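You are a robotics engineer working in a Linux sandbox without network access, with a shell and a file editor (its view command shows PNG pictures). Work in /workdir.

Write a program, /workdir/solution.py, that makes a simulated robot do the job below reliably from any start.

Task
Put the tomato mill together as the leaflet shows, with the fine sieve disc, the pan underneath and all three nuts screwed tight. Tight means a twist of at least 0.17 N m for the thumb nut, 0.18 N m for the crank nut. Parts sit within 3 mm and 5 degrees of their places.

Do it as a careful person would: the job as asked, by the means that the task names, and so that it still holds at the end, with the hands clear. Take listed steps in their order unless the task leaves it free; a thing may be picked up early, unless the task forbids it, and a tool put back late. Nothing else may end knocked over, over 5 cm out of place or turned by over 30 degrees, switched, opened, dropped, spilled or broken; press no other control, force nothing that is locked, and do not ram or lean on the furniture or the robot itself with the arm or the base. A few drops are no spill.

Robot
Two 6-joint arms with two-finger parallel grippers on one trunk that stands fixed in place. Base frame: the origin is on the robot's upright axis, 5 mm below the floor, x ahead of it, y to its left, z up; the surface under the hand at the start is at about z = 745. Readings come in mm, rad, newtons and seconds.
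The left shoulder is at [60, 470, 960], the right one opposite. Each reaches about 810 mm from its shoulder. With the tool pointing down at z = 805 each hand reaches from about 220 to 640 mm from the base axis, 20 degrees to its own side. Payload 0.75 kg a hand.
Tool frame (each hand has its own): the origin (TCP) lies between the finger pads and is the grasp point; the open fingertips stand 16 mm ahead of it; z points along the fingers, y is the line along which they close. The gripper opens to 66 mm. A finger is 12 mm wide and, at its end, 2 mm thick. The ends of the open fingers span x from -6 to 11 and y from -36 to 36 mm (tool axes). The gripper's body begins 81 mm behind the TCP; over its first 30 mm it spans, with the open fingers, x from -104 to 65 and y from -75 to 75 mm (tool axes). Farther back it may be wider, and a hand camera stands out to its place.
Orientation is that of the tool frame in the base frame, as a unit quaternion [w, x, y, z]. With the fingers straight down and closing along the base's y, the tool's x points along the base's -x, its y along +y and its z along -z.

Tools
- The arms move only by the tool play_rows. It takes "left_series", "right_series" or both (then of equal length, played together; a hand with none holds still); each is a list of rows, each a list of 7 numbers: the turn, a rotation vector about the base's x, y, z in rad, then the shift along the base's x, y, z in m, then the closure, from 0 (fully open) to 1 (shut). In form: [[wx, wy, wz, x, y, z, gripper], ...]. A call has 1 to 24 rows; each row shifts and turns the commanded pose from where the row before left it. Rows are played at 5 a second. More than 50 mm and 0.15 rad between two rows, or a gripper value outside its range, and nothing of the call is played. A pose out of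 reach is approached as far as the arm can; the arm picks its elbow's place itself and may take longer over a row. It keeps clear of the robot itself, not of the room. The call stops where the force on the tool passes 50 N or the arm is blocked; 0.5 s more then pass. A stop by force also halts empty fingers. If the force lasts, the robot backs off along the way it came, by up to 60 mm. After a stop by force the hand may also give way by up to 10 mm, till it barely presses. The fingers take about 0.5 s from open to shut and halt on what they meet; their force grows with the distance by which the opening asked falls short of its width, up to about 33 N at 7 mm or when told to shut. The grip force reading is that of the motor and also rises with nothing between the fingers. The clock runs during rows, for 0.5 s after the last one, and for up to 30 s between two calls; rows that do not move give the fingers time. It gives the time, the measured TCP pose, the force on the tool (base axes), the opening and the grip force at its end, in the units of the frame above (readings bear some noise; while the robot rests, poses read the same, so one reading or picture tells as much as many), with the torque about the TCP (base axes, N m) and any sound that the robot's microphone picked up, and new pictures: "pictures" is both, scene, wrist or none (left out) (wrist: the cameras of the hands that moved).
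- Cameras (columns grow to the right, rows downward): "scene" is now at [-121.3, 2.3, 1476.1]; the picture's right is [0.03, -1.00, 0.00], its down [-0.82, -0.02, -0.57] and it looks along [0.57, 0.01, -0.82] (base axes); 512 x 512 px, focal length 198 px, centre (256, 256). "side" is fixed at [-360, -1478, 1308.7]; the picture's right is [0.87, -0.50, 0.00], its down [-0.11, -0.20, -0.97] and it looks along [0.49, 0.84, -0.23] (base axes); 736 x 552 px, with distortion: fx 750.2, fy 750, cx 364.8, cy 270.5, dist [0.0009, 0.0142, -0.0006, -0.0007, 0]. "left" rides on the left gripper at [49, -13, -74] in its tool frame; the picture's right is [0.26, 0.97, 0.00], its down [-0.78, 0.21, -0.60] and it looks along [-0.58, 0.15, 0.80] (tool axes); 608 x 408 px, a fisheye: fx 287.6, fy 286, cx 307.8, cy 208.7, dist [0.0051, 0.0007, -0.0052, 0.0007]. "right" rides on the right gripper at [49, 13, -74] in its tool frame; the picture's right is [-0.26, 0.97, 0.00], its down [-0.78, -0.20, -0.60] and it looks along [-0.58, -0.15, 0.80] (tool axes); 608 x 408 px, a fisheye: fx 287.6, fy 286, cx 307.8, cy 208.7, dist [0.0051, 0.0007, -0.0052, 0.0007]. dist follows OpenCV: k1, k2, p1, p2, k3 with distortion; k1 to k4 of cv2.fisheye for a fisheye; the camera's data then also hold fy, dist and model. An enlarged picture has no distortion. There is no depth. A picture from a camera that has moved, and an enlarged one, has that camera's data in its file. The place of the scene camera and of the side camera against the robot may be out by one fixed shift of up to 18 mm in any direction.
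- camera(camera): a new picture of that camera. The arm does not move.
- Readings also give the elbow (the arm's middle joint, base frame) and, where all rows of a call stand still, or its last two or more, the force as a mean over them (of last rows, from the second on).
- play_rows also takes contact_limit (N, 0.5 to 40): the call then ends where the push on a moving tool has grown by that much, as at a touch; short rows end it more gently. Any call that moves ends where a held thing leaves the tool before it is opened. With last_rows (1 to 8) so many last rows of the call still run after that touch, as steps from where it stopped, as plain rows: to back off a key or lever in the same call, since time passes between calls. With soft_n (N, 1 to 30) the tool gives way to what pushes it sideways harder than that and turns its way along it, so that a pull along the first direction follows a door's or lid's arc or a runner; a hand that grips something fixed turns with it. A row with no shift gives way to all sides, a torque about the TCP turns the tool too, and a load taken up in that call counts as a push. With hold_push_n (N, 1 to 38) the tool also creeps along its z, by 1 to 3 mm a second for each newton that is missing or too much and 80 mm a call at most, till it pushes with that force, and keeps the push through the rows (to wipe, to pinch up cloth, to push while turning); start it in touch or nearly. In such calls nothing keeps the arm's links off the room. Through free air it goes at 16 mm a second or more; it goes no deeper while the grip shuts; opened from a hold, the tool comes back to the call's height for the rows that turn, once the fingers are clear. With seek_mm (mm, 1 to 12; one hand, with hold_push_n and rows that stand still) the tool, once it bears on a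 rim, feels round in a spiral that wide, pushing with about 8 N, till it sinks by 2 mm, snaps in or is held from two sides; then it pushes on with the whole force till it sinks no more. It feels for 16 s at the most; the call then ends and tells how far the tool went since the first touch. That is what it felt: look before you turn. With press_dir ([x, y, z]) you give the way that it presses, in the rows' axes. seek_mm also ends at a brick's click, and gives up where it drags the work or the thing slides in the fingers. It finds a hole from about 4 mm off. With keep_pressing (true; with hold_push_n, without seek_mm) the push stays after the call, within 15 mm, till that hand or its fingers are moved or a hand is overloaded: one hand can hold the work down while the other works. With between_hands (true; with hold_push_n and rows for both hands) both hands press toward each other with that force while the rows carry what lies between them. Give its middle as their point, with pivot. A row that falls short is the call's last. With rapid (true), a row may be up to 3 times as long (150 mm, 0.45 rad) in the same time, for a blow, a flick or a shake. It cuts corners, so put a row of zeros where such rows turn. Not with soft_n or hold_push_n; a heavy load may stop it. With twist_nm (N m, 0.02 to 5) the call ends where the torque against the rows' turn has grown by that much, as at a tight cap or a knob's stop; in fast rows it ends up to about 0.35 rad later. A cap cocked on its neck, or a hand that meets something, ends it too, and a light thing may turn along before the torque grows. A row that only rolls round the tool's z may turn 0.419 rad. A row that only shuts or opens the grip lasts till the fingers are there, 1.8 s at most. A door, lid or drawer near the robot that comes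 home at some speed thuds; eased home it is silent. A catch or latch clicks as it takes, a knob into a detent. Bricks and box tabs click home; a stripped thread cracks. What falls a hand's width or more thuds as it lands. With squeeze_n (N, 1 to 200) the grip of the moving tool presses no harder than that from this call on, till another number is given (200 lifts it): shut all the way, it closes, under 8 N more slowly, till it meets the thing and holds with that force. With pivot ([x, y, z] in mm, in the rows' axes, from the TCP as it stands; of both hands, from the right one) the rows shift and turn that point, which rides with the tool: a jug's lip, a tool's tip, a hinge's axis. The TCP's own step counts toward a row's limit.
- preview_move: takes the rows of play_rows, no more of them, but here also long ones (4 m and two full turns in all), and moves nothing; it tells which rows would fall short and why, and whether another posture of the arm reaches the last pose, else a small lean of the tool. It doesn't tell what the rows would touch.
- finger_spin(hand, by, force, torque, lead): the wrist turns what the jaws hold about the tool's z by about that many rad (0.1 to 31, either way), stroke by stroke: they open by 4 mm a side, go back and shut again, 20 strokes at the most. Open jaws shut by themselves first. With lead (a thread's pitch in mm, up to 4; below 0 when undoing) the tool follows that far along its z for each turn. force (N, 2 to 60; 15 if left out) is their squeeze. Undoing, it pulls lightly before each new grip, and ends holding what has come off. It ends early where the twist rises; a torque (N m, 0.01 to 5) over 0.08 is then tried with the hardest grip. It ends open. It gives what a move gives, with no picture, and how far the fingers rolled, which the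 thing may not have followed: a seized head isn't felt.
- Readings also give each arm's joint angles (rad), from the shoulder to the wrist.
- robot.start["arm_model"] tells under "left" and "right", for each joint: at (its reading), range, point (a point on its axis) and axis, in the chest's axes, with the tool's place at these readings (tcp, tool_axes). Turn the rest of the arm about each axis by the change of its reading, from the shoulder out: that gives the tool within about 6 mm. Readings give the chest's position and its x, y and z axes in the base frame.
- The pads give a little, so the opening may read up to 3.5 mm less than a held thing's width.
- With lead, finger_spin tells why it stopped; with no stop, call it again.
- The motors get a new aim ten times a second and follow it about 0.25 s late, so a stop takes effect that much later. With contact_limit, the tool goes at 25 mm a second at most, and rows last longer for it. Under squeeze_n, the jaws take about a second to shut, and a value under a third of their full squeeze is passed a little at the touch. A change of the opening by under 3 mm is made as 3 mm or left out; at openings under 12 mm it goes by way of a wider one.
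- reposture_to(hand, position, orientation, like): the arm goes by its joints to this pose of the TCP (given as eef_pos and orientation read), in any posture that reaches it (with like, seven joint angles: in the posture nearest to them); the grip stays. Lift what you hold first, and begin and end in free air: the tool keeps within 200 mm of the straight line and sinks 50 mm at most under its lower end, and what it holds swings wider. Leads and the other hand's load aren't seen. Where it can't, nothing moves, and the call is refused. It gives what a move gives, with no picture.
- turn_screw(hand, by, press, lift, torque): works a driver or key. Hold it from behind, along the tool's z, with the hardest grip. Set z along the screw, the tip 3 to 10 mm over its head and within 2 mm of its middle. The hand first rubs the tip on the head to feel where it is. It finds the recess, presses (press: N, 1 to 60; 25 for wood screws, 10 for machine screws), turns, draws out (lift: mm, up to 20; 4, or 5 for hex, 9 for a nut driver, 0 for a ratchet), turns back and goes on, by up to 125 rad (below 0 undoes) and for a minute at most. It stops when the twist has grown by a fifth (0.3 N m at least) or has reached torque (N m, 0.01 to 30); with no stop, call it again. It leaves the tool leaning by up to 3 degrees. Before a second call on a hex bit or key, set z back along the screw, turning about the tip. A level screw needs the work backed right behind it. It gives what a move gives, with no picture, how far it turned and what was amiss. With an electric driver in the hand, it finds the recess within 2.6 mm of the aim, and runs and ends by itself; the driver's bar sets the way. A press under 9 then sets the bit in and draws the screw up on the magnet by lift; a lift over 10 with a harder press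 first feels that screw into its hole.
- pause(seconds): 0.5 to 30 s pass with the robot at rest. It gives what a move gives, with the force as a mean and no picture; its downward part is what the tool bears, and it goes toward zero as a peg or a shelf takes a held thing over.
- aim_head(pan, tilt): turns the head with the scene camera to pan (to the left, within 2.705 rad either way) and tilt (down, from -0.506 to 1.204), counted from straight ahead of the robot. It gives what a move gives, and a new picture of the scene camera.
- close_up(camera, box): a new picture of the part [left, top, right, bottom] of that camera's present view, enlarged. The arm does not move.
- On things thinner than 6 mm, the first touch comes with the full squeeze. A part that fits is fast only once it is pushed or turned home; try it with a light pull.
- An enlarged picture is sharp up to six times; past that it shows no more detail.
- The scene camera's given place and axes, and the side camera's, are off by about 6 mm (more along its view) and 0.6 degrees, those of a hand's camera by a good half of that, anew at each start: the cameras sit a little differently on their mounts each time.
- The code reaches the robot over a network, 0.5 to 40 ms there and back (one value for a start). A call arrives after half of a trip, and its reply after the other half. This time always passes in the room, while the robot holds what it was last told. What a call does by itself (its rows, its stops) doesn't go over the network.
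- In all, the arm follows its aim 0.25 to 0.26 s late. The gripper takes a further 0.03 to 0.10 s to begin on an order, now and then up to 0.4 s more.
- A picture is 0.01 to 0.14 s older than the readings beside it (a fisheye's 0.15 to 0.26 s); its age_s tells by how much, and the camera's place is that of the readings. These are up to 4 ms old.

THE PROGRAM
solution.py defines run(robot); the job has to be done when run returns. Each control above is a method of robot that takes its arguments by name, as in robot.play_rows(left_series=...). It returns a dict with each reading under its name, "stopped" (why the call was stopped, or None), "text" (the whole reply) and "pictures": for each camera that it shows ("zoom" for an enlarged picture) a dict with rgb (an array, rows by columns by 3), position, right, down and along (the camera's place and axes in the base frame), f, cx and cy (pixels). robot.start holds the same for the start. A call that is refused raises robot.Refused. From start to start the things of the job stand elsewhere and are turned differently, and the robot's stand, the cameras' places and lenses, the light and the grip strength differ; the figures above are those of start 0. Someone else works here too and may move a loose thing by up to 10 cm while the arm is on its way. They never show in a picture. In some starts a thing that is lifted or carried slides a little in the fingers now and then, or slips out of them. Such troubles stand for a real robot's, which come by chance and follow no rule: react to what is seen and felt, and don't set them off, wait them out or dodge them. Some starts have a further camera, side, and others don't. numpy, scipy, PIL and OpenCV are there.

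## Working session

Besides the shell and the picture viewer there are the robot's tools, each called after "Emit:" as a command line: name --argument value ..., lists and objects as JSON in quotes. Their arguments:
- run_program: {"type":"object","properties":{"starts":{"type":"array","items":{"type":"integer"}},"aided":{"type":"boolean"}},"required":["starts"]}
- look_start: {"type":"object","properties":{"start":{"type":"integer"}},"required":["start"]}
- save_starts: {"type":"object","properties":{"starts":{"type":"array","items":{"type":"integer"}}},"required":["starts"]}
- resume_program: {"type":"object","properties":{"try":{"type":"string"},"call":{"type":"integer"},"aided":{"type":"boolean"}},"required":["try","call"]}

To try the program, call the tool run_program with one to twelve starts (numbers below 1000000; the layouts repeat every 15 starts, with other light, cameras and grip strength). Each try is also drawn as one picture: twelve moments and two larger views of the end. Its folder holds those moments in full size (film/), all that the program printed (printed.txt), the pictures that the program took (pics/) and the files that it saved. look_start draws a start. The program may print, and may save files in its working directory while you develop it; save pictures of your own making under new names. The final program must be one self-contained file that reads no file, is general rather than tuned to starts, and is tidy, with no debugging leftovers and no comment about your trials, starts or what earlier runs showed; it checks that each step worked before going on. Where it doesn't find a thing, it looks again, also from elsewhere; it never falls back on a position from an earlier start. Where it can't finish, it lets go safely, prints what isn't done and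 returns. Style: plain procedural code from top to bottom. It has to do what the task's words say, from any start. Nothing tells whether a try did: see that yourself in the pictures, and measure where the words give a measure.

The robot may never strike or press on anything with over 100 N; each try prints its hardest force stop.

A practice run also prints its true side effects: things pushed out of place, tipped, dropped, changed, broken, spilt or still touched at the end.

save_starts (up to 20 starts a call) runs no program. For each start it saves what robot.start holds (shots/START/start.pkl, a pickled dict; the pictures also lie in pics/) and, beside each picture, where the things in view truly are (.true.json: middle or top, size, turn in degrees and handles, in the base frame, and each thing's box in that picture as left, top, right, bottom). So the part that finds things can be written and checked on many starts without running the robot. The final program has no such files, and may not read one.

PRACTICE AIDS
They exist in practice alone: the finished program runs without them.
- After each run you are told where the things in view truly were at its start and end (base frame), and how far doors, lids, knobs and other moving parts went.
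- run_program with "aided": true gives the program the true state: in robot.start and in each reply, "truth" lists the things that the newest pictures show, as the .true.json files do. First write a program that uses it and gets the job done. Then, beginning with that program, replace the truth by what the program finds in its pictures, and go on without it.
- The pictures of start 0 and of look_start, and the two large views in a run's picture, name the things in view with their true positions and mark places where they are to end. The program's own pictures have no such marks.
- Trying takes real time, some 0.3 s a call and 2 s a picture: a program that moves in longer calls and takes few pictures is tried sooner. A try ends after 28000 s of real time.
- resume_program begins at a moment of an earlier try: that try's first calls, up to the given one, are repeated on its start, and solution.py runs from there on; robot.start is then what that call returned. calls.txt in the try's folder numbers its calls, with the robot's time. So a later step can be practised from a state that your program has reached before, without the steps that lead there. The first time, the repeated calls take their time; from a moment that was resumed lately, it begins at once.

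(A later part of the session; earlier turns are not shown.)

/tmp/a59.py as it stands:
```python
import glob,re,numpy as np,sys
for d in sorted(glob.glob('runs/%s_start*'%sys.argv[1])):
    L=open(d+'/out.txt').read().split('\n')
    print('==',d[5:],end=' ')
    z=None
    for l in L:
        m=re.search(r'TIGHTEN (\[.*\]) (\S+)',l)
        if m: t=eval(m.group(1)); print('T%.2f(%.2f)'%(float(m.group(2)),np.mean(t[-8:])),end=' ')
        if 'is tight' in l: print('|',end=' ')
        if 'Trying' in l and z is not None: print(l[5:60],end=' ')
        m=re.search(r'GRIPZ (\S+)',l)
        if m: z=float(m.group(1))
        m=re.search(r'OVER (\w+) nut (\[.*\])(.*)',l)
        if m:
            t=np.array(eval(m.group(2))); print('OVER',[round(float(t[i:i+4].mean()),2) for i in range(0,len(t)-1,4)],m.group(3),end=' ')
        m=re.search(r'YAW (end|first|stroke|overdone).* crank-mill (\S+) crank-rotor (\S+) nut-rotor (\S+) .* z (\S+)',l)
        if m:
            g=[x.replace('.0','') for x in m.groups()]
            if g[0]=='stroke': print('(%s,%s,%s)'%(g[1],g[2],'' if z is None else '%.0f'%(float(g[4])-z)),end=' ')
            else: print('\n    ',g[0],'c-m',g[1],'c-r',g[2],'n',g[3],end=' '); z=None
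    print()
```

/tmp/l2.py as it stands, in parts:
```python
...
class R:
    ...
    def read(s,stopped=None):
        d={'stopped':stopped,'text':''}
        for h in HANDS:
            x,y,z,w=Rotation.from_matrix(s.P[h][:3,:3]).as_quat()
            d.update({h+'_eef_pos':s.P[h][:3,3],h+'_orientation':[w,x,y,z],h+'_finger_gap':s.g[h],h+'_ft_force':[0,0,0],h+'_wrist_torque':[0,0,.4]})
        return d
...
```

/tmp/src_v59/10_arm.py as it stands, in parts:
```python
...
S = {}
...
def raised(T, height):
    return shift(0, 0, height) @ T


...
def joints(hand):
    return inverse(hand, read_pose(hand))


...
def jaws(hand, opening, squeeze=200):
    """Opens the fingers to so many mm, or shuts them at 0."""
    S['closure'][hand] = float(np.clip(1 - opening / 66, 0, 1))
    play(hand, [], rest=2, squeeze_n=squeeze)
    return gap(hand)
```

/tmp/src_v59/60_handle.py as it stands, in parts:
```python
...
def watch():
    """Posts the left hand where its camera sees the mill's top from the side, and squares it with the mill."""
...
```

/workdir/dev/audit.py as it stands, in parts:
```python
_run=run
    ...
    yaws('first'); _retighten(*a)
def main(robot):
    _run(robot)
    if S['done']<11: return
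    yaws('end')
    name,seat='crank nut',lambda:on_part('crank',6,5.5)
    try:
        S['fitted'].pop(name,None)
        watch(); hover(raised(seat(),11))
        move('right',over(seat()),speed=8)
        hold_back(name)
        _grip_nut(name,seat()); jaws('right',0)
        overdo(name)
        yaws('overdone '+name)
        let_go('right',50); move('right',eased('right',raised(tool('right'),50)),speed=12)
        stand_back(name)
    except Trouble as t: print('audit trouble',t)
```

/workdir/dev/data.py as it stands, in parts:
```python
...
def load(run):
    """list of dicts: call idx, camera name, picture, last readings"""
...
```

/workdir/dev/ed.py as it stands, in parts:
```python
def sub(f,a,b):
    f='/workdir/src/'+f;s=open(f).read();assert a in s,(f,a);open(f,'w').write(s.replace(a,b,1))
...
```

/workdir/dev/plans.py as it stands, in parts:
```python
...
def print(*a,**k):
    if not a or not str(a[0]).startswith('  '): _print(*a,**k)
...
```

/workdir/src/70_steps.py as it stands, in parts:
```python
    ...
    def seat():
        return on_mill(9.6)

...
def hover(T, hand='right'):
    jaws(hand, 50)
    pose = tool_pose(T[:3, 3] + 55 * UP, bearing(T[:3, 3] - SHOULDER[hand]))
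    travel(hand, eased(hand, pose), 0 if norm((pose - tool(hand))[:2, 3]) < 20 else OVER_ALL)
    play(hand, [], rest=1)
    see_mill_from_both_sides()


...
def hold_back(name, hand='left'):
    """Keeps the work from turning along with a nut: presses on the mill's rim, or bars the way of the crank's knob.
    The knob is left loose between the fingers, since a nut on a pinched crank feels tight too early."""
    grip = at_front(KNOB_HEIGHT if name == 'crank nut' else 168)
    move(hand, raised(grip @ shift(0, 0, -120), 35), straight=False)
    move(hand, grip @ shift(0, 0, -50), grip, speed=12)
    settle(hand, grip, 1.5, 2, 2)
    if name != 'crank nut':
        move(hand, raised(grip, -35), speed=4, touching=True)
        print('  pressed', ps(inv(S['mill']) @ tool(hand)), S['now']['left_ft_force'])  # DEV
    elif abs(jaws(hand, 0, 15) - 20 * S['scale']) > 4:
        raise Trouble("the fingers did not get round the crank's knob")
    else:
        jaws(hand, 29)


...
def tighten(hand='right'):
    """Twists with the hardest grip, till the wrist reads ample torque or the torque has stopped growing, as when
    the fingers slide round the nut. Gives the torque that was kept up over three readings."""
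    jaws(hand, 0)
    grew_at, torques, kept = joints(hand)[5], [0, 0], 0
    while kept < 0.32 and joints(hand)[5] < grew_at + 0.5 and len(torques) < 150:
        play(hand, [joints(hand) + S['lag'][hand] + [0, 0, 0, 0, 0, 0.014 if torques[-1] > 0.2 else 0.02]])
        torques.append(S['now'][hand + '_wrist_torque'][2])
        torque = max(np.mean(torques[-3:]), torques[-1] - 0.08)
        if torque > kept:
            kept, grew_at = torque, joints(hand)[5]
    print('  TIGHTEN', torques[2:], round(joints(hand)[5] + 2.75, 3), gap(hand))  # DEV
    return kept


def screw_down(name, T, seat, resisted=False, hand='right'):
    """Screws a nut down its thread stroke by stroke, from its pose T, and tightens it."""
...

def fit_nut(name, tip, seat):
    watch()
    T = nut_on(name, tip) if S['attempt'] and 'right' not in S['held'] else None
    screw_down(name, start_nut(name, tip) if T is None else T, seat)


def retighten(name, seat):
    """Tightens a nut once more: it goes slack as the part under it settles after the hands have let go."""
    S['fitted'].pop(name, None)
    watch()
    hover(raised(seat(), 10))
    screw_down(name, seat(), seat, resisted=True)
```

```bash
cd /workdir && cat > /tmp/p.py <<'EOF'
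exec(open('dev/ed.py').read())
f='src/70_steps.py'
sub(f,'''    """Keeps the work from turning along with a nut: presses on the mill's rim, or bars the way of the crank's knob.
    The knob is left loose between the fingers, since a nut on a pinched crank feels tight too early."""''',
'''    """Keeps the work from turning along with a nut: presses on the mill's rim, or bars the way of the crank's knob.
    The knob is left loose between the fingers, so that the crank is free to settle on its square."""''')
sub(f,"        jaws(hand, 29)\n","        jaws(hand, 39)\n")
sub(f,'''    the fingers slide round the nut. Gives the torque that was kept up over three readings."""
    jaws(hand, 0)
    grew_at, torques, kept = joints(hand)[5], [0, 0], 0
''','''    the fingers slide round the nut. Gives the torque that was kept up over three readings, and adds up how far
    the nut has been twisted under load."""
    jaws(hand, 0)
    grew_at, torques, kept = joints(hand)[5], [0, 0], 0
    play_ends = grew_at + 0.3
''')
sub(f,'''# DEV
    return kept
''','''# DEV
    S['twisted'] += max(grew_at - play_ends, 0)
    return kept
''')
sub(f,'''def fit_nut(name, tip, seat):
    watch()
''','''def fit_nut(name, tip, seat):
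    S['twisted'] = 0
    watch()
''')
sub(f,'''    """Tightens a nut once more: it goes slack as the part under it settles after the hands have let go."""
    S['fitted'].pop(name, None)
    watch()
    hover(raised(seat(), 10))
    screw_down(name, seat(), seat, resisted=True)
''','''    """Tightens a nut afresh after the hands have let go, since it slackens as the part under it settles, and goes
    on so till it has taken a fifth of a turn under load."""
    for _ in range(5):
        S['fitted'].pop(name, None)
        watch()
        hover(raised(seat(), 10))
        screw_down(name, seat(), seat, resisted=True)
        if S['twisted'] > 1.25:
            return
''')
EOF
cat dev/ed.py; python3 /tmp/p.py; sed -n 215,295p src/70_steps.py; grep -n "def play\b\|def play(" -A32 src/10_arm.py
```

```text
def sub(f,a,b):
    f='/workdir/src/'+f;s=open(f).read();assert a in s,(f,a);open(f,'w').write(s.replace(a,b,1))
def block(f,start,end,new):
    f='/workdir/src/'+f;s=open(f).read();i=s.index(start);j=s.index(end,i) if end else len(s);open(f,'w').write(s[:i]+new+s[j:])
    else:
        nudge(hand, -inv(jacobian(hand, (0, 0, 0)))[:, 5] * [0, 1, 1, 0, 0, 0])


def tighten(hand='right'):
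    """Twists with the hardest grip, till the wrist reads ample torque or the torque has stopped growing, as when
    the fingers slide round the nut. Gives the torque that was kept up over three readings."""
    jaws(hand, 0)
    grew_at, torques, kept = joints(hand)[5], [0, 0], 0
    while kept < 0.32 and joints(hand)[5] < grew_at + 0.5 and len(torques) < 150:
        play(hand, [joints(hand) + S['lag'][hand] + [0, 0, 0, 0, 0, 0.014 if torques[-1] > 0.2 else 0.02]])
        torques.append(S['now'][hand + '_wrist_torque'][2])
        torque = max(np.mean(torques[-3:]), torques[-1] - 0.08)
        if torque > kept:
            kept, grew_at = torque, joints(hand)[5]
    print('  TIGHTEN', torques[2:], round(joints(hand)[5] + 2.75, 3), gap(hand))  # DEV
    return kept


def screw_down(name, T, seat, resisted=False, hand='right'):
    """Screws a nut down its thread stroke by stroke, from its pose T, and tightens it."""
    move(hand, over(T), speed=8)
    save_state('set%d' % S['done'])  # DEV
    hold_back(name)
    left, wanted = np.inf, 0.3
    for _ in range(20):
        T = grip_nut(name, T)
        before, left = left, (T - seat())[2, 3]
        resisted = resisted or left > before - 0.3
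        print('  left', round(left, 1), gap(hand), gap('left'))  # DEV
        if resisted and left < 1.5:
            torque = tighten()
            if torque >= wanted:
                print('The %s is tight: the wrist reads %.2f N m.' % (name, torque))
                break
            if torque > 0.17:
                wanted = max(wanted - 0.02, 0.22)
                continue
        firm = resisted and left >= 1.5
        if resisted:
            jaws(hand, 0, 200 if firm else 14)
        bear_on(name)
        resisted = not roll(hand, 2.8, 0.3 if left > 2.2 else 0.12, twist_nm=0.16 if firm else 0.08)
        T = raised(T, 0 if resisted else -0.9)
    else:
        raise Trouble('the %s does not come tight' % name)
    let_go(hand, 50)
    move(hand, eased(hand, raised(tool(hand), 40)), speed=12)
    stand_back(name)
    see_mill_from_both_sides()
    S['let go'] = [(name, seat())]
    check_seat(HANDS, name, seat)


def fit_nut(name, tip, seat):
    watch()
    T = nut_on(name, tip) if S['attempt'] and 'right' not in S['held'] else None
    screw_down(name, start_nut(name, tip) if T is None else T, seat)


def retighten(name, seat):
    """Tightens a nut once more: it goes slack as the part under it settles after the hands have let go."""
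    S['fitted'].pop(name, None)
    watch()
    hover(raised(seat(), 10))
    screw_down(name, seat(), seat, resisted=True)

193:def play(hand, aims, rest=0, **options):
194-    """Commands a series of joint angles, a row or more each, and notes how far the joints stay behind.
195-    A stretched arm's shoulder goes slowly, or its effort would read as a force on the tool."""
196-    last = forward(hand, joints(hand) + S['lag'][hand])
197-    rows = []
198-    for q in aims:
199-        pose, before = forward(hand, q), inverse(hand, last)
200-        step = between(last, pose)
201-        effort = abs(q[1] - before[1]) / max(min(q[2], before[2]) ** 3, 0.6) * min(1 + S['stops'] / 2, 3)
202-        count = int(max(norm(step[:3]) / 0.148, norm(step[3:]) / 49, effort / 0.018)) + 1
203-        rows += [np.r_[step[:3] / count, step[3:] / count / 1000, S['closure'][hand]].tolist()] * count
204-        last = pose
205-    rows += [[0.] * 6 + [S['closure'][hand]]] * rest
206-    for first in range(0, len(rows), 24):
207-        stopped = send(hand, rows[first:first + 24], **options)
208-        if stopped:
209-            S['lag'][hand] = slack(joints(hand)).mean(0)
210-            S['stops'] += 'force' in stopped
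211-            raise Trouble('the %s arm stopped: %s' % (hand, stopped))
212-    S['lag'][hand] = inverse(hand, last) - joints(hand)
213-
214-
215-def move(hand, *poses, speed=30., rest=0, straight=True, touching=False):
216-    """Goes through the poses at so many mm a row, in straight lines or by its joints, leading each by its slack."""
217-    last = tool(hand)
218-    path = [joints(hand)]
219-    for pose in poses:
220-        step, start = between(last, pose), path[-1]
221-        change = joints_for(hand, pose) - start
222-        angle = norm(step[:3]) if straight else abs(change).max()
223-        count = int(max(norm(step[3:]) / speed, angle / min(0.125, speed / 120))) + 1
224-        shares = list(np.arange(1, count + 1) / count)
225-        if norm(step[3:]) / count > 10:Traceback (most recent call last):
  File "/tmp/p.py", line 3, in <module>
    sub(f,'''    """Keeps the work from turning along with a nut: presses on the mill's rim, or bars the way of the crank's knob.
    ~~~^^^^^^^^^^^^^^^^^^^^^^^^^^^^^^^^^^^^^^^^^^^^^^^^^^^^^^^^^^^^^^^^^^^^^^^^^^^^^^^^^^^^^^^^^^^^^^^^^^^^^^^^^^^^^^^^^^^^^^^^^^
        The knob is left loose between the fingers, since a nut on a pinched crank feels tight too early."""''',
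        ^^^^^^^^^^^^^^^^^^^^^^^^^^^^^^^^^^^^^^^^^^^^^^^^^^^^^^^^^^^^^^^^^^^^^^^^^^^^^^^^^^^^^^^^^^^^^^^^^^^^^^^^
    '''    """Keeps the work from turning along with a nut: presses on the mill's rim, or bars the way of the crank's knob.
    ^^^^^^^^^^^^^^^^^^^^^^^^^^^^^^^^^^^^^^^^^^^^^^^^^^^^^^^^^^^^^^^^^^^^^^^^^^^^^^^^^^^^^^^^^^^^^^^^^^^^^^^^^^^^^^^^^^^^^^^
        The knob is left loose between the fingers, so that the crank is free to settle on its square."""''')
        ^^^^^^^^^^^^^^^^^^^^^^^^^^^^^^^^^^^^^^^^^^^^^^^^^^^^^^^^^^^^^^^^^^^^^^^^^^^^^^^^^^^^^^^^^^^^^^^^^^^^^
  File "<string>", line 2, in sub
FileNotFoundError: [Errno 2] No such file or directory: '/workdir/src/src/70_steps.py'
```

```bash
cd /workdir && sed -i "s#^f='src/70_steps.py'#f='70_steps.py'#" /tmp/p.py && python3 /tmp/p.py && python3 - <<'EOF'
s=open('/workdir/dev/audit.py').read()
s=s.replace("def main(robot):\n    _run(robot)\n","_screw=screw_down\ndef screw_down(name,*a,**k):\n    _screw(name,*a,**k)\n    if name=='crank nut': print('  TWISTED',round(S['twisted'],2))\ndef main(robot):\n    _run(robot)\n")
open('/workdir/dev/audit.py','w').write(s)
s=open('/tmp/a59.py').read()
s=s.replace("        if 'Trying' in l","        if 'TWISTED' in l: print('sum',l.split()[-1],end=' ')\n        if 'Trying' in l")
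open('/tmp/a59.py','w').write(s)
EOF
sh dev/build.sh dev/audit.py && python3 dev/dry.py 2>&1 | tail -3; rm -rf /tmp/src_v60; cp -r src /tmp/src_v60
```

```text
12 l -170(t33 q4 0.8 0.9)->292,75,-17 | l -173(t21 q4 0.9 0.6)->308,115,-44 | r 7(t30 q4 1.0 0.8)->288,-38,-94 | dic 0 1.37 | ror 40 1.33 | spg 15 1.05 | bar 0 1.22 | tht 0 1.24 | tht 0 1.51 | crk 10 0.94 | crt 0 1.72
13 l -170(t24 q4 1.0 0.9)->292,102,-13 | l -176(t21 q4 0.9 0.6)->308,142,-41 | r 5(t36 q4 0.8 0.7)->288,-38,-94 | dic 0 1.54 | ror 40 1.23 | spg 20 1.02 | bar 0 1.10 | tht 15 1.08 | tht 0 1.43 | crk 15 0.92 | crt 0 1.63
14 l -160(t22 q4 1.2 1.0)->292,87,-20 | l -170(t21 q4 0.9 0.5)->308,127,-47 | r 10(t32 q4 0.9 0.7)->288,-38,-95 | dic 0 1.53 | ror 45 1.22 | spg 25 1.02 | bar 0 1.00 | tht 0 1.10 | tht 0 1.35 | crk 20 0.93 | crt 0 1.54
```

Emit:
run_program --starts '[33,53,54,55,56,57,60,61,62,63,46,64]' --aided true

```text
start 33: the program ran to its end; ended at 1645 s after 1441 calls; force stops 0; side effects: none; picture: runs/060_start33/film.png
truly, at the start (base frame, mm): mill frame middle [519.0, 34.0, 818.0], turned -90.0 degrees; catch pan middle [561.0, 381.0, 766.0], turned -90.0 degrees; fine sieve disc middle [475.0, 242.0, 753.0], turned -90.0 degrees; paddle rotor middle [567.0, -179.0, 799.0], turned -89.0 degrees; coil spring middle [593.0, -313.0, 761.0], turned -89.0 degrees; cross bar middle [467.0, -233.0, 758.0], turned -89.0 degrees; crank middle [544.0, -276.0, 763.0], turned -89.0 degrees; thumb nut middle [404.0, -162.0, 751.0], turned -89.0 degrees; thumb nut middle [405.0, -229.0, 751.0], turned -89.0 degrees; crank nut middle [406.0, -301.0, 752.0], turned -89.0 degrees; crank board middle [501.0, -233.0, 748.0], turned -89.0 degrees; checked towel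 middle [509.0, -568.0, 757.0], its own corners [[481.0, -560.0, 736.0], [603.0, -513.0, 736.0], [613.0, -602.0, 736.0], [366.0, -668.0, 736.0]], 23% lying open
truly, at the end (base frame, mm): mill frame middle [281.0, -58.0, 818.0], turned 177.0 degrees; catch pan middle [283.0, -20.0, 765.0], turned 178.0 degrees; fine sieve disc middle [281.0, -58.0, 819.0], turned -131.0 degrees; paddle rotor middle [281.0, -57.0, 866.0], turned 175.0 degrees; coil spring middle [281.0, -56.0, 865.0], turned -171.0 degrees; cross bar middle [281.0, -58.0, 886.0], turned 177.0 degrees; crank middle [281.0, -28.0, 914.0], turned 179.0 degrees; thumb nut middle [193.0, -54.0, 897.0], turned 23.0 degrees; thumb nut middle [369.0, -62.0, 897.0], turned 5.0 degrees; crank nut middle [281.0, -57.0, 914.0], turned -59.0 degrees; crank board middle [501.0, -233.0, 748.0], turned -89.0 degrees; pan board middle [546.0, 311.0, 739.0], turned -90.0 degrees; coarse sieve disc middle [618.0, 241.0, 755.0], turned -90.0 degrees
The thumb nut is tight: the wrist reads 0.34 N m.
The thumb nut is tight: the wrist reads 0.33 N m.
The crank nut is tight: the wrist reads 0.32 N m.
The crank nut is tight: the wrist reads 0.32 N m.
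The crank nut is tight: the wrist reads 0.33 N m.
real 3269 cpu 163

start 53: the program ran to its end; ended at 1903 s after 1610 calls; force stops 0; side effects: none; picture: runs/060_start53/film.png
truly, at the start (base frame, mm): mill frame middle [509.0, -12.0, 819.0], turned -96.0 degrees; catch pan middle [573.0, 339.0, 768.0], turned -92.0 degrees; fine sieve disc middle [488.0, 203.0, 754.0], turned -92.0 degrees; paddle rotor middle [602.0, -211.0, 800.0], turned -93.0 degrees; coil spring middle [618.0, -348.0, 761.0], turned -93.0 degrees; cross bar middle [496.0, -258.0, 758.0], turned -93.0 degrees; crank middle [571.0, -307.0, 764.0], turned -93.0 degrees; thumb nut middle [438.0, -182.0, 751.0], turned -93.0 degrees; thumb nut middle [434.0, -250.0, 751.0], turned -93.0 degrees; crank nut middle [429.0, -323.0, 752.0], turned -93.0 degrees; crank board middle [530.0, -260.0, 748.0], turned -93.0 degrees; pan board middle [557.0, 270.0, 740.0], turned -92.0 degrees; coarse sieve disc middle [622.0, 198.0, 756.0], turned -92.0 degrees
truly, at the end (base frame, mm): mill frame middle [277.0, -56.0, 819.0], turned 180.0 degrees; catch pan middle [277.0, -17.0, 766.0], turned 180.0 degrees; fine sieve disc middle [277.0, -55.0, 821.0], turned -133.0 degrees; paddle rotor middle [276.0, -55.0, 868.0], turned 179.0 degrees; coil spring middle [277.0, -55.0, 866.0], turned -176.0 degrees; cross bar middle [277.0, -56.0, 888.0], turned 180.0 degrees; crank middle [275.0, -26.0, 916.0], turned -178.0 degrees; thumb nut middle [188.0, -55.0, 899.0], turned -129.0 degrees; thumb nut middle [367.0, -56.0, 899.0], turned -112.0 degrees; crank nut middle [276.0, -55.0, 917.0], turned 167.0 degrees; pan board middle [557.0, 270.0, 740.0], turned -92.0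 degrees; crank board middle [532.0, -264.0, 748.0], turned -93.0 degrees; coarse sieve disc middle [622.0, 198.0, 756.0], turned -92.0 degrees
Trying again, as the pan does not sit in its place.
The thumb nut is tight: the wrist reads 0.32 N m.
The thumb nut is tight: the wrist reads 0.33 N m.
The crank nut is tight: the wrist reads 0.35 N m.
The crank nut is tight: the wrist reads 0.33 N m.
The crank nut is tight: the wrist reads 0.33 N m.
real 3815 cpu 157

start 54: the program ran to its end; ended at 1714 s after 1418 calls; force stops 0; side effects: none; picture: runs/060_start54/film.png
truly, at the start (base frame, mm): mill frame middle [526.0, 62.0, 822.0], turned -93.0 degrees; catch pan middle [550.0, 414.0, 770.0], turned -88.0 degrees; fine sieve disc middle [468.0, 259.0, 757.0], turned -88.0 degrees; paddle rotor middle [609.0, -138.0, 803.0], turned -88.0 degrees; coil spring middle [636.0, -272.0, 765.0], turned -88.0 degrees; cross bar middle [509.0, -193.0, 761.0], turned -88.0 degrees; crank middle [587.0, -234.0, 767.0], turned -88.0 degrees; thumb nut middle [445.0, -123.0, 755.0], turned -88.0 degrees; thumb nut middle [447.0, -190.0, 755.0], turned -88.0 degrees; crank nut middle [449.0, -262.0, 756.0], turned -88.0 degrees; checked towel middle [535.0, -542.0, 760.0], its own corners [[506.0, -536.0, 739.0], [627.0, -483.0, 739.0], [640.0, -573.0, 739.0], [396.0, -648.0, 739.0]], 23% lying open
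truly, at the end (base frame, mm): mill frame middle [285.0, -55.0, 822.0], turned 172.0 degrees; catch pan middle [289.0, -16.0, 769.0], turned 173.0 degrees; fine sieve disc middle [285.0, -54.0, 823.0], turned -134.0 degrees; paddle rotor middle [285.0, -54.0, 870.0], turned 171.0 degrees; coil spring middle [286.0, -53.0, 868.0], turned -161.0 degrees; cross bar middle [286.0, -54.0, 890.0], turned 172.0 degrees; crank middle [288.0, -25.0, 918.0], turned 174.0 degrees; thumb nut middle [197.0, -44.0, 901.0], turned -51.0 degrees; thumb nut middle [373.0, -67.0, 901.0], turned -78.0 degrees; crank nut middle [285.0, -54.0, 918.0], turned -123.0 degrees; crank board middle [546.0, -193.0, 752.0], turned -88.0 degrees; pan board middle [537.0, 337.0, 743.0], turned -88.0 degrees; coarse sieve disc middle [614.0, 264.0, 759.0], turned -88.0 degrees
The thumb nut is tight: the wrist reads 0.32 N m.
The thumb nut is tight: the wrist reads 0.34 N m.
The crank nut is tight: the wrist reads 0.32 N m.
The crank nut is tight: the wrist reads 0.35 N m.
real 3182 cpu 159

start 55: the program ran to its end; ended at 1834 s after 1496 calls; force stops 0; side effects: none; picture: runs/060_start55/film.png
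truly, at the start (base frame, mm): mill frame middle [547.0, 6.0, 824.0], turned -88.0 degrees; catch pan middle [589.0, 349.0, 772.0], turned -92.0 degrees; fine sieve disc middle [504.0, 203.0, 759.0], turned -92.0 degrees; paddle rotor middle [639.0, -221.0, 805.0], turned -93.0 degrees; coil spring middle [657.0, -356.0, 767.0], turned -93.0 degrees; cross bar middle [537.0, -269.0, 763.0], turned -93.0 degrees; crank middle [611.0, -315.0, 769.0], turned -93.0 degrees; thumb nut middle [478.0, -194.0, 757.0], turned -93.0 degrees; thumb nut middle [475.0, -261.0, 757.0], turned -93.0 degrees; crank nut middle [471.0, -332.0, 758.0], turned -93.0 degrees; crank board middle [570.0, -270.0, 754.0], turned -93.0 degrees; checked towel middle [510.0, -602.0, 763.0], its own corners [[482.0, -594.0, 741.0], [606.0, -550.0, 741.0], [613.0, -640.0, 741.0], [364.0, -698.0, 742.0]], 23% lying open; coarse sieve disc middle [638.0, 199.0, 761.0], turned -92.0 degrees; pan board middle [572.0, 275.0, 745.0], turned -92.0 degrees
truly, at the end (base frame, mm): mill frame middle [295.0, -46.0, 824.0], turned 168.0 degrees; catch pan middle [303.0, -10.0, 771.0], turned 168.0 degrees; fine sieve disc middle [295.0, -46.0, 825.0], turned -131.0 degrees; paddle rotor middle [295.0, -45.0, 871.0], turned 166.0 degrees; coil spring middle [295.0, -45.0, 870.0], turned 165.0 degrees; cross bar middle [295.0, -46.0, 891.0], turned 168.0 degrees; crank middle [299.0, -17.0, 919.0], turned 170.0 degrees; thumb nut middle [209.0, -28.0, 902.0], turned 179.0 degrees; thumb nut middle [381.0, -64.0, 902.0], turned 149.0 degrees; crank nut middle [295.0, -45.0, 920.0], turned 105.0 degrees; pan board middle [572.0, 275.0, 745.0], turned -92.0 degrees; coarse sieve disc middle [638.0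, 199.0, 761.0], turned -92.0 degrees; crank board middle [573.0, -268.0, 754.0], turned -92.0 degrees
The thumb nut is tight: the wrist reads 0.34 N m.
Trying again, as the thumb nut is not where it was expected.
The thumb nut is tight: the wrist reads 0.33 N m.
The crank nut is tight: the wrist reads 0.34 N m.
The crank nut is tight: the wrist reads 0.33 N m.
real 3447 cpu 175

start 56: the program ran to its end; ended at 1804 s after 1498 calls; force stops 0; side effects: none; picture: runs/060_start56/film.png
truly, at the start (base frame, mm): mill frame middle [589.0, -2.0, 825.0], turned -93.0 degrees; catch pan middle [594.0, 345.0, 774.0], turned -92.0 degrees; fine sieve disc middle [508.0, 196.0, 761.0], turned -92.0 degrees; paddle rotor middle [580.0, -213.0, 806.0], turned -97.0 degrees; coil spring middle [589.0, -348.0, 768.0], turned -97.0 degrees; cross bar middle [474.0, -253.0, 765.0], turned -97.0 degrees; crank middle [545.0, -305.0, 771.0], turned -97.0 degrees; thumb nut middle [421.0, -175.0, 758.0], turned -97.0 degrees; thumb nut middle [413.0, -242.0, 758.0], turned -97.0 degrees; crank nut middle [405.0, -313.0, 760.0], turned -97.0 degrees; crank board middle [508.0, -257.0, 755.0], turned -97.0 degrees; pan board middle [577.0, 269.0, 747.0], turned -92.0 degrees; coarse sieve disc middle [641.0, 190.0, 763.0], turned -92.0 degrees
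truly, at the end (base frame, mm): mill frame middle [287.0, -45.0, 825.0], turned 172.0 degrees; catch pan middle [292.0, -8.0, 773.0], turned 172.0 degrees; fine sieve disc middle [287.0, -45.0, 826.0], turned -130.0 degrees; paddle rotor middle [288.0, -45.0, 873.0], turned 172.0 degrees; coil spring middle [287.0, -44.0, 871.0], turned -177.0 degrees; cross bar middle [288.0, -45.0, 893.0], turned 173.0 degrees; crank middle [291.0, -16.0, 920.0], turned 173.0 degrees; thumb nut middle [200.0, -33.0, 903.0], turned 128.0 degrees; thumb nut middle [374.0, -57.0, 903.0], turned 114.0 degrees; crank nut middle [288.0, -45.0, 921.0], turned 40.0 degrees; pan board middle [577.0, 269.0, 747.0], turned -92.0 degrees; crank board middle [511.0, -258.0, 755.0], turned -97.0 degrees; coarse sieve disc middle [641.0, 190.0, 763.0], turned -92.0 degrees
Trying again, as the pan is not where it was expected.
Trying again, as the pan does not sit in its place.
The thumb nut is tight: the wrist reads 0.33 N m.
The thumb nut is tight: the wrist reads 0.34 N m.
The crank nut is tight: the wrist reads 0.32 N m.
The crank nut is tight: the wrist reads 0.33 N m.
real 3389 cpu 192

start 57: the program ran to its end; ended at 2097 s after 1718 calls; force stops 0; side effects: none; picture: runs/060_start57/film.png
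truly, at the start (base frame, mm): mill frame middle [637.0, 63.0, 833.0], turned -92.0 degrees; catch pan middle [625.0, 417.0, 780.0], turned -94.0 degrees; fine sieve disc middle [526.0, 277.0, 767.0], turned -94.0 degrees; paddle rotor middle [614.0, -142.0, 814.0], turned -92.0 degrees; coil spring middle [634.0, -280.0, 775.0], turned -92.0 degrees; cross bar middle [509.0, -192.0, 771.0], turned -92.0 degrees; crank middle [586.0, -239.0, 777.0], turned -92.0 degrees; thumb nut middle [448.0, -116.0, 764.0], turned -92.0 degrees; thumb nut middle [446.0, -185.0, 764.0], turned -92.0 degrees; crank nut middle [443.0, -258.0, 766.0], turned -92.0 degrees; crank board middle [544.0, -193.0, 762.0], turned -92.0 degrees; pan board middle [604.0, 345.0, 753.0], turned -94.0 degrees
truly, at the end (base frame, mm): mill frame middle [289.0, -56.0, 833.0], turned 170.0 degrees; catch pan middle [296.0, -18.0, 779.0], turned 170.0 degrees; fine sieve disc middle [289.0, -56.0, 835.0], turned -136.0 degrees; paddle rotor middle [289.0, -56.0, 882.0], turned 171.0 degrees; coil spring middle [288.0, -56.0, 881.0], turned -168.0 degrees; cross bar middle [290.0, -56.0, 903.0], turned 171.0 degrees; crank middle [293.0, -27.0, 931.0], turned 172.0 degrees; thumb nut middle [378.0, -71.0, 914.0], turned -9.0 degrees; thumb nut middle [200.0, -41.0, 914.0], turned -44.0 degrees; crank nut middle [289.0, -56.0, 932.0], turned -125.0 degrees; crank board middle [544.0, -192.0, 762.0], turned -92.0 degrees; pan board middle [604.0, 345.0, 753.0], turned -94.0 degrees
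Trying again, as the pan does not sit in its place.
Trying again, as the pan does not sit in its place.
The thumb nut is tight: the wrist reads 0.32 N m.
The thumb nut is tight: the wrist reads 0.33 N m.
The crank nut is tight: the wrist reads 0.34 N m.
The crank nut is tight: the wrist reads 0.33 N m.
Trying again, as the crank nut does not sit in its place.
The crank nut is tight: the wrist reads 0.33 N m.
The crank nut is tight: the wrist reads 0.33 N m.
The crank nut is tight: the wrist reads 0.33 N m.
The crank nut is tight: the wrist reads 0.33 N m.
The crank nut is tight: the wrist reads 0.34 N m.
real 3667 cpu 222

start 60: the program ran to its end; ended at 2255 s after 1830 calls; force stops 0; side effects: none; picture: runs/060_start60/film.png
truly, at the start (base frame, mm): mill frame middle [499.0, 21.0, 828.0], turned -89.0 degrees; catch pan middle [554.0, 367.0, 778.0], turned -89.0 degrees; fine sieve disc middle [475.0, 216.0, 765.0], turned -89.0 degrees; paddle rotor middle [616.0, -200.0, 809.0], turned -99.0 degrees; coil spring middle [619.0, -335.0, 771.0], turned -99.0 degrees; cross bar middle [510.0, -236.0, 768.0], turned -99.0 degrees; crank middle [578.0, -290.0, 774.0], turned -99.0 degrees; thumb nut middle [460.0, -156.0, 761.0], turned -99.0 degrees; thumb nut middle [449.0, -222.0, 761.0], turned -99.0 degrees; crank nut middle [438.0, -292.0, 763.0], turned -99.0 degrees; crank board middle [542.0, -241.0, 758.0], turned -99.0 degrees; pan board middle [541.0, 292.0, 750.0], turned -89.0 degrees; coarse sieve disc middle [610.0, 218.0, 766.0], turned -89.0 degrees
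truly, at the end (base frame, mm): mill frame middle [289.0, -45.0, 828.0], turned 167.0 degrees; catch pan middle [296.0, -9.0, 776.0], turned 168.0 degrees; fine sieve disc middle [289.0, -45.0, 829.0], turned -137.0 degrees; paddle rotor middle [289.0, -45.0, 875.0], turned 168.0 degrees; coil spring middle [289.0, -44.0, 874.0], turned 176.0 degrees; cross bar middle [290.0, -46.0, 895.0], turned 167.0 degrees; crank middle [295.0, -17.0, 923.0], turned 169.0 degrees; thumb nut middle [204.0, -25.0, 906.0], turned 158.0 degrees; thumb nut middle [375.0, -64.0, 906.0], turned 142.0 degrees; crank nut middle [289.0, -45.0, 923.0], turned 70.0 degrees; pan board middle [541.0, 292.0, 750.0], turned -89.0 degrees; coarse sieve disc middle [610.0, 218.0, 766.0], turned -89.0 degrees; crank board middle [545.0, -241.0, 758.0], turned -99.0 degrees
Trying again, as the disc is not where it was expected.
The thumb nut is tight: the wrist reads 0.33 N m.
Trying again, as the right arm stopped: stopped in row 1 (right hand): the arm was blocked (hand on something outside); the commanded pose is now the measured one.
The thumb nut is tight: the wrist reads 0.32 N m.
The crank nut is tight: the wrist reads 0.32 N m.
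The crank nut is tight: the wrist reads 0.32 N m.
The crank nut is tight: the wrist reads 0.33 N m.
The crank nut is tight: the wrist reads 0.33 N m.
The crank nut is tight: the wrist reads 0.32 N m.
The crank nut is tight: the wrist reads 0.32 N m.
real 4006 cpu 205

start 61: the program ran to its end; ended at 2165 s after 1759 calls; force stops 0; side effects: none; picture: runs/060_start61/film.png
truly, at the start (base frame, mm): mill frame middle [609.0, 85.0, 830.0], turned -84.0 degrees; catch pan middle [565.0, 436.0, 778.0], turned -86.0 degrees; fine sieve disc middle [487.0, 281.0, 765.0], turned -86.0 degrees; paddle rotor middle [621.0, -135.0, 811.0], turned -95.0 degrees; coil spring middle [633.0, -271.0, 773.0], turned -95.0 degrees; cross bar middle [516.0, -178.0, 770.0], turned -95.0 degrees; crank middle [588.0, -228.0, 775.0], turned -95.0 degrees; thumb nut middle [461.0, -101.0, 763.0], turned -95.0 degrees; thumb nut middle [455.0, -168.0, 763.0], turned -95.0 degrees; crank nut middle [448.0, -240.0, 764.0], turned -95.0 degrees; crank board middle [550.0, -182.0, 760.0], turned -95.0 degrees
truly, at the end (base frame, mm): mill frame middle [285.0, -43.0, 830.0], turned 166.0 degrees; catch pan middle [293.0, -6.0, 777.0], turned 166.0 degrees; fine sieve disc middle [285.0, -42.0, 832.0], turned -126.0 degrees; paddle rotor middle [285.0, -42.0, 878.0], turned 74.0 degrees; coil spring middle [285.0, -41.0, 877.0], turned 122.0 degrees; cross bar middle [286.0, -42.0, 898.0], turned 165.0 degrees; crank middle [292.0, -13.0, 926.0], turned 167.0 degrees; thumb nut middle [200.0, -21.0, 909.0], turned 168.0 degrees; thumb nut middle [371.0, -65.0, 909.0], turned 158.0 degrees; crank nut middle [285.0, -42.0, 926.0], turned 87.0 degrees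; crank board middle [550.0, -180.0, 760.0], turned -95.0 degrees; pan board middle [554.0, 360.0, 751.0], turned -86.0 degrees; coarse sieve disc middle [633.0, 290.0, 766.0], turned -86.0 degrees
The thumb nut is tight: the wrist reads 0.32 N m.
The thumb nut is tight: the wrist reads 0.32 N m.
Trying again, as the crank is not where it was expected.
The crank nut is tight: the wrist reads 0.36 N m.
The crank nut is tight: the wrist reads 0.33 N m.
The crank nut is tight: the wrist reads 0.33 N m.
The crank nut is tight: the wrist reads 0.32 N m.
The crank nut is tight: the wrist reads 0.32 N m.
The crank nut is tight: the wrist reads 0.32 N m.
real 3838 cpu 178

start 62: the program ran to its end; ended at 1833 s after 1541 calls; force stops 0; side effects: none; picture: runs/060_start62/film.png
truly, at the start (base frame, mm): mill frame middle [585.0, 72.0, 816.0], turned -92.0 degrees; catch pan middle [546.0, 432.0, 766.0], turned -86.0 degrees; fine sieve disc middle [469.0, 276.0, 753.0], turned -86.0 degrees; paddle rotor middle [627.0, -131.0, 798.0], turned -81.0 degrees; coil spring middle [672.0, -258.0, 760.0], turned -81.0 degrees; cross bar middle [538.0, -198.0, 757.0], turned -81.0 degrees; crank middle [619.0, -228.0, 763.0], turned -81.0 degrees; thumb nut middle [466.0, -138.0, 750.0], turned -81.0 degrees; thumb nut middle [476.0, -204.0, 750.0], turned -81.0 degrees; crank nut middle [488.0, -274.0, 752.0], turned -81.0 degrees; crank board middle [571.0, -193.0, 747.0], turned -81.0 degrees; pan board middle [535.0, 356.0, 739.0], turned -86.0 degrees; coarse sieve disc middle [613.0, 285.0, 755.0], turned -86.0 degrees
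truly, at the end (base frame, mm): mill frame middle [278.0, -54.0, 816.0], turned 175.0 degrees; catch pan middle [283.0, -17.0, 765.0], turned 175.0 degrees; fine sieve disc middle [278.0, -54.0, 818.0], turned -137.0 degrees; paddle rotor middle [278.0, -54.0, 864.0], turned 174.0 degrees; coil spring middle [278.0, -53.0, 862.0], turned -159.0 degrees; cross bar middle [278.0, -54.0, 884.0], turned 175.0 degrees; crank middle [279.0, -25.0, 911.0], turned 177.0 degrees; thumb nut middle [192.0, -47.0, 894.0], turned -127.0 degrees; thumb nut middle [365.0, -61.0, 894.0], turned -131.0 degrees; crank nut middle [278.0, -54.0, 911.0], turned 166.0 degrees; crank board middle [570.0, -194.0, 747.0], turned -81.0 degrees; pan board middle [535.0, 356.0, 739.0], turned -86.0 degrees; coarse sieve disc middle [613.0, 285.0, 755.0], turned -86.0 degrees
Trying again, as the disc is not where it was expected.
The thumb nut is tight: the wrist reads 0.33 N m.
The thumb nut is tight: the wrist reads 0.33 N m.
The crank nut is tight: the wrist reads 0.32 N m.
The crank nut is tight: the wrist reads 0.33 N m.
The crank nut is tight: the wrist reads 0.33 N m.
real 3523 cpu 149

start 63: the program ran to its end; ended at 1747 s after 1508 calls; force stops 0; side effects: none; picture: runs/060_start63/film.png
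truly, at the start (base frame, mm): mill frame middle [519.0, 34.0, 818.0], turned -90.0 degrees; catch pan middle [561.0, 381.0, 766.0], turned -90.0 degrees; fine sieve disc middle [475.0, 242.0, 753.0], turned -90.0 degrees; paddle rotor middle [567.0, -179.0, 799.0], turned -89.0 degrees; coil spring middle [593.0, -313.0, 761.0], turned -89.0 degrees; cross bar middle [467.0, -233.0, 758.0], turned -89.0 degrees; crank middle [544.0, -276.0, 763.0], turned -89.0 degrees; thumb nut middle [404.0, -162.0, 751.0], turned -89.0 degrees; thumb nut middle [405.0, -229.0, 751.0], turned -89.0 degrees; crank nut middle [406.0, -301.0, 752.0], turned -89.0 degrees; crank board middle [501.0, -233.0, 748.0], turned -89.0 degrees; coarse sieve disc middle [618.0, 241.0, 755.0], turned -90.0 degrees; pan board middle [546.0, 311.0, 739.0], turned -90.0 degrees
truly, at the end (base frame, mm): mill frame middle [288.0, -58.0, 818.0], turned 169.0 degrees; catch pan middle [294.0, -20.0, 765.0], turned 170.0 degrees; fine sieve disc middle [287.0, -58.0, 819.0], turned -121.0 degrees; paddle rotor middle [287.0, -57.0, 866.0], turned 169.0 degrees; coil spring middle [288.0, -56.0, 865.0], turned 179.0 degrees; cross bar middle [288.0, -58.0, 886.0], turned 169.0 degrees; crank middle [292.0, -28.0, 914.0], turned 171.0 degrees; thumb nut middle [374.0, -74.0, 897.0], turned 16.0 degrees; thumb nut middle [201.0, -42.0, 897.0], turned 23.0 degrees; crank nut middle [287.0, -57.0, 914.0], turned -40.0 degrees; crank board middle [501.0, -233.0, 748.0], turned -89.0 degrees; pan board middle [546.0, 311.0, 739.0], turned -90.0 degrees; coarse sieve disc middle [618.0, 241.0, 755.0], turned -90.0 degrees
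Trying again, as the left arm stopped: stopped in row 5 (left hand): the held thing left the tool; the commanded pose is now the measured one.
The thumb nut is tight: the wrist reads 0.35 N m.
The thumb nut is tight: the wrist reads 0.32 N m.
The crank nut is tight: the wrist reads 0.32 N m.
The crank nut is tight: the wrist reads 0.32 N m.
The crank nut is tight: the wrist reads 0.32 N m.
real 3331 cpu 156

start 46: the program ran to its end; ended at 1994 s after 1665 calls; force stops 0; side effects: none; picture: runs/060_start46/film.png
truly, at the start (base frame, mm): mill frame middle [609.0, 85.0, 830.0], turned -84.0 degrees; catch pan middle [565.0, 436.0, 778.0], turned -86.0 degrees; fine sieve disc middle [487.0, 281.0, 765.0], turned -86.0 degrees; paddle rotor middle [621.0, -135.0, 811.0], turned -95.0 degrees; coil spring middle [633.0, -271.0, 773.0], turned -95.0 degrees; cross bar middle [516.0, -178.0, 770.0], turned -95.0 degrees; crank middle [588.0, -228.0, 775.0], turned -95.0 degrees; thumb nut middle [461.0, -101.0, 763.0], turned -95.0 degrees; thumb nut middle [455.0, -168.0, 763.0], turned -95.0 degrees; crank nut middle [448.0, -240.0, 764.0], turned -95.0 degrees; crank board middle [550.0, -182.0, 760.0], turned -95.0 degrees
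truly, at the end (base frame, mm): mill frame middle [278.0, -55.0, 830.0], turned 177.0 degrees; catch pan middle [280.0, -19.0, 777.0], turned 177.0 degrees; fine sieve disc middle [278.0, -55.0, 832.0], turned -127.0 degrees; paddle rotor middle [279.0, -54.0, 878.0], turned 86.0 degrees; coil spring middle [278.0, -54.0, 877.0], turned 137.0 degrees; cross bar middle [279.0, -55.0, 898.0], turned 177.0 degrees; crank middle [279.0, -25.0, 926.0], turned 179.0 degrees; thumb nut middle [190.0, -50.0, 909.0], turned 179.0 degrees; thumb nut middle [367.0, -59.0, 909.0], turned 139.0 degrees; crank nut middle [279.0, -54.0, 926.0], turned 78.0 degrees; crank board middle [549.0, -182.0, 760.0], turned -95.0 degrees; pan board middle [554.0, 360.0, 751.0], turned -86.0 degrees
Trying again, as the pan does not sit in its place.
The thumb nut is tight: the wrist reads 0.32 N m.
The thumb nut is tight: the wrist reads 0.32 N m.
The crank nut is tight: the wrist reads 0.35 N m.
The crank nut is tight: the wrist reads 0.35 N m.
The crank nut is tight: the wrist reads 0.32 N m.
The crank nut is tight: the wrist reads 0.33 N m.
The crank nut is tight: the wrist reads 0.34 N m.
real 3689 cpu 157

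start 64: the program ran to its end; ended at 2208 s after 1953 calls; force stops 0; side effects: none; picture: runs/060_start64/film.png
truly, at the start (base frame, mm): mill frame middle [618.0, 81.0, 823.0], turned -104.0 degrees; catch pan middle [629.0, 422.0, 772.0], turned -96.0 degrees; fine sieve disc middle [538.0, 290.0, 759.0], turned -96.0 degrees; paddle rotor middle [613.0, -138.0, 804.0], turned -91.0 degrees; coil spring middle [634.0, -271.0, 766.0], turned -91.0 degrees; cross bar middle [512.0, -189.0, 763.0], turned -91.0 degrees; crank middle [587.0, -233.0, 769.0], turned -91.0 degrees; thumb nut middle [452.0, -117.0, 756.0], turned -91.0 degrees; thumb nut middle [451.0, -183.0, 756.0], turned -91.0 degrees; crank nut middle [449.0, -254.0, 758.0], turned -91.0 degrees; crank board middle [545.0, -189.0, 753.0], turned -91.0 degrees; pan board middle [609.0, 354.0, 745.0], turned -96.0 degrees; coarse sieve disc middle [666.0, 276.0, 760.0], turned -96.0 degrees
truly, at the end (base frame, mm): mill frame middle [294.0, -57.0, 823.0], turned 169.0 degrees; catch pan middle [300.0, -20.0, 771.0], turned 169.0 degrees; fine sieve disc middle [294.0, -57.0, 824.0], turned -134.0 degrees; paddle rotor middle [294.0, -56.0, 870.0], turned 172.0 degrees; coil spring middle [295.0, -56.0, 869.0], turned -170.0 degrees; cross bar middle [295.0, -57.0, 890.0], turned 169.0 degrees; crank middle [298.0, -28.0, 918.0], turned 172.0 degrees; thumb nut middle [380.0, -74.0, 900.0], turned -167.0 degrees; thumb nut middle [208.0, -41.0, 900.0], turned 164.0 degrees; crank nut middle [294.0, -56.0, 918.0], turned 89.0 degrees; crank board middle [545.0, -189.0, 753.0], turned -91.0 degrees; coarse sieve disc middle [666.0, 276.0, 760.0], turned -96.0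 degrees; pan board middle [609.0, 354.0, 745.0], turned -96.0 degrees
Trying again, as the left arm stopped: stopped in row 23 (left hand): the held thing left the tool; the commanded pose is now the measured one.
Trying again, as the rotor does not sit in the fingers as it should.
Trying again, as the right arm stopped: stopped in row 1 (right hand): the held thing left the tool; the commanded pose is now the measured one.
The thumb nut is tight: the wrist reads 0.34 N m.
The thumb nut is tight: the wrist reads 0.30 N m.
The crank nut is tight: the wrist reads 0.30 N m.
The crank nut is tight: the wrist reads 0.33 N m.
real 4262 cpu 214
```

```bash
cd /workdir; python3 /tmp/a59.py 060
```

```text
== 060_start33 T0.29(0.30) | T0.21(0.30) | (-1,0,) (-1,0,-1) (-3,0,-2) (-4,0,-1) (-5,0,-1) (-6,0,-1) (-8,0,-1) (-11,1,-1) T1.70(0.29) | sum 0.89 
     first c-m 1 c-r 2 n 133 (-1,2,) T0.64(0.31) | sum 1.22 (-1,3,-0) T0.40(0.30) | sum 1.32 
     end c-m 0 c-r 4 n 130 OVER [0.01, 0.01, 0.11, 0.26, 0.32, 0.35]   
     overdone c-m -19 c-r 3 n 125 
== 060_start46 T0.09(0.27) | T0.16(0.30) | (-2,0,) (-4,0,-1) (-10,0,-1) (-10,0,-2) (-11,0,-1) (-11,0,-2) (-11,0,-1) (-12,1,-1) (-7,2,0) T1.22(0.28) | sum 0.92 
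     first c-m 2 c-r 1 n 45 (1,2,) T0.23(0.22) | sum 0.92 (1,1,-2) T0.50(0.31) | sum 1.12 (0,2,-0) T0.26(0.26) | sum 1.12 (-1,2,-3) T0.58(0.28) | sum 1.41 
     end c-m 1 c-r 2 n 7 OVER [0.03, 0.04, 0.17, 0.28, 0.3, 0.27]   
     overdone c-m -12 c-r 2 n -8 
== 060_start53 T0.21(0.30) | T0.10(0.28) | (-2,0,) (-4,0,-1) (-5,0,-1) (-5,0,-1) (-6,0,-1) (-7,0,-1) (-7,0,-2) (-9,0,-1) (-10,1,-2) (-7,3,-0) T0.30(0.29) | sum 0.01 
     first c-m 2 c-r 2 n 78 (1,3,) T1.01(0.28) | sum 0.71 (1,3,0) T1.37(0.29) | sum 1.77 
     end c-m 4 c-r 4 n -3 OVER [0.01, 0.01, 0.1, 0.21, 0.28, 0.28]   
     overdone c-m -16 c-r 4 n -11 
== 060_start54 T0.18(0.30) | T0.19(0.29) | (-1,0,) (-2,0,-1) (-1,0,-2) (-3,0,-0) (-6,0,-1) (-6,0,-1) (-9,0,-0) (-10,1,-1) (-7,2,-1) T1.85(0.29) | sum 1.55 
     first c-m 1 c-r 2 n 80 (3,3,) T0.28(0.28) | sum 1.55 
     end c-m 1 c-r 3 n 78 OVER [-0.01, 0.01, 0.16, 0.35, 0.39, 0.36]   
     overdone c-m -15 c-r 3 n 66 
== 060_start55 T0.05(0.30) | T0.30(0.31) | (-1,0,) (-4,0,-1) (-5,0,-2) (-7,1,-2) (-10,0,-2) (-10,1,-2) (-11,0,-2) (-11,2,-1) (-11,2,-0) T0.31(0.30) | sum 0.01 
     first c-m 2 c-r 2 n 35 (0,2,) T1.99(0.29) | sum 1.67 
     end c-m 1 c-r 4 n -58 OVER [0.03, 0.05, 0.11, 0.24, 0.26, 0.32]   
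     overdone c-m -17 c-r 4 n -61 
== 060_start56 T0.05(0.29) | T0.13(0.29) | (-1,0,) (-2,0,-1) (-2,0,-1) (-3,0,-1) (-5,0,-1) (-6,0,-1) (-9,0,-1) (-5,0,-0) T2.08(0.30) | sum 1.78 
     first c-m 4 c-r 1 n -116 (1,0,) T0.28(0.22) | sum 1.78 
     end c-m 1 c-r 1 n -118 OVER [-0.01, -0.02, 0.16, 0.34, 0.33, 0.33]   
     overdone c-m -13 c-r 1 n -131 
== 060_start57 T0.29(0.28) | T0.02(0.28) | (-3,0,) (-3,0,-1) (-4,0,-1) (-4,0,-1) (-6,0,-1) (-6,0,-1) (-13,0,-1) T0.70(0.31) | sum 0.41 
     first c-m 1 c-r 0 n 77 (1,1,) T0.24(0.21) | Trying again, as the crank nut does not sit in its plac 
     first c-m 2 c-r 1 n 78 (-1,0,) T0.27(0.25) | sum 0.41 (-1,1,-4) T0.23(0.25) | sum 0.41 (0,0,2) T0.25(0.25) | sum 0.41 (-2,1,0) T0.26(0.26) | sum 0.41 (0,1,1) T0.26(0.20) | sum 0.41 
     end c-m 3 c-r 1 n 74 OVER [0.05, 0.05, 0.19, 0.34, 0.37, 0.36]   
     overdone c-m -12 c-r 1 n 64 
== 060_start60 T0.33(0.30) | T0.42(0.26) | (0,0,) (0,0,-1) (-2,0,-1) (-3,0,-1) (-3,0,-1) (-3,0,-1) (-4,0,-1) (-5,0,-1) (-7,0,-1) (-7,0,-1) T1.43(0.30) | sum 1.13 
     first c-m 1 c-r 0 n -80 (1,1,) T0.25(0.25) | sum 1.13 (1,1,-1) T0.24(0.22) | sum 1.13 (0,0,-0) T0.25(0.17) | sum 1.13 (1,1,-0) T0.31(0.28) | sum 1.13 (0,0,2) T0.25(0.24) | sum 1.13 
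     end c-m 0 c-r 1 n -88 OVER [0.03, 0.05, 0.16, 0.34, 0.32, 0.34]   
     overdone c-m -14 c-r 1 n -97 
== 060_start61 T0.24(0.30) | T0.15(0.29) | (-3,0,) (-5,0,-1) (-7,0,-1) (-8,0,-1) (-12,0,-1) (-13,0,-1) (-13,1,-1) (-13,1,-1) (-10,2,-0) T0.25(0.32) | sum 0 
     first c-m -1 c-r 2 n 112 (-1,2,) T0.48(0.24) | sum 0.16 (-2,2,-0) T1.39(0.30) | sum 1.25 (-2,3,1) T0.23(0.16) | sum 1.25 (-2,3,2) T0.28(0.23) | sum 1.25 (0,4,2) T0.21(0.16) | sum 1.25 
     end c-m 0 c-r 3 n 27 OVER [0.02, 0.04, 0.18, 0.3, 0.3, 0.33]   
     overdone c-m -13 c-r 3 n 13 
== 060_start62 T0.24(0.30) | T0.49(0.26) | (-7,0,) (-11,0,-3) (-11,1,-2) (-11,1,-1) (-10,2,-1) (-11,1,-1) (-11,1,-2) (-12,1,-2) (-10,1,-2) T1.38(0.30) | sum 1.08 
     first c-m 2 c-r 4 n 6 (-1,3,) T0.33(0.26) | sum 1.09 (0,3,1) T0.61(0.30) | sum 1.39 
     end c-m 1 c-r 4 n -4 OVER [0.04, 0.04, 0.12, 0.19, 0.24, 0.27]   
     overdone c-m -17 c-r 3 n -8 
== 060_start63 T0.24(0.31) | T0.05(0.28) | (-2,0,) (-2,0,-2) (-4,0,-2) (-6,0,-2) (-7,0,-1) (-9,0,-2) (-10,1,-1) (-12,1,-1) T0.25(0.30) | sum 0 
     first c-m 2 c-r 1 n -119 (0,1,) T1.55(0.30) | sum 1.25 (0,1,-4) T0.38(0.30) | sum 1.32 
     end c-m 2 c-r 1 n 161 OVER [0.05, 0.03, 0.14, 0.27, 0.3, 0.34]   
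     overdone c-m -17 c-r 2 n 151 
== 060_start64 T0.92(0.07) T0.38(0.27) | T0.77(0.04) T1.08(0.04) T1.06(0.13) T0.64(0.08) | (-2,0,) (-2,0,-1) (-2,0,-2) (-2,0,-3) (-3,0,-2) (-3,0,-2) (-5,0,-2) (-10,-1,-1) T1.06(0.17) | sum 0.26 
     first c-m 1 c-r -1 n 18 (0,-1,) T2.46(0.32) | sum 2.41 
     end c-m 2 c-r 0 n -83 OVER [0.03, 0.03, 0.07, 0.21, 0.25, 0.25]   
     overdone c-m -16 c-r 0 n -84 
```

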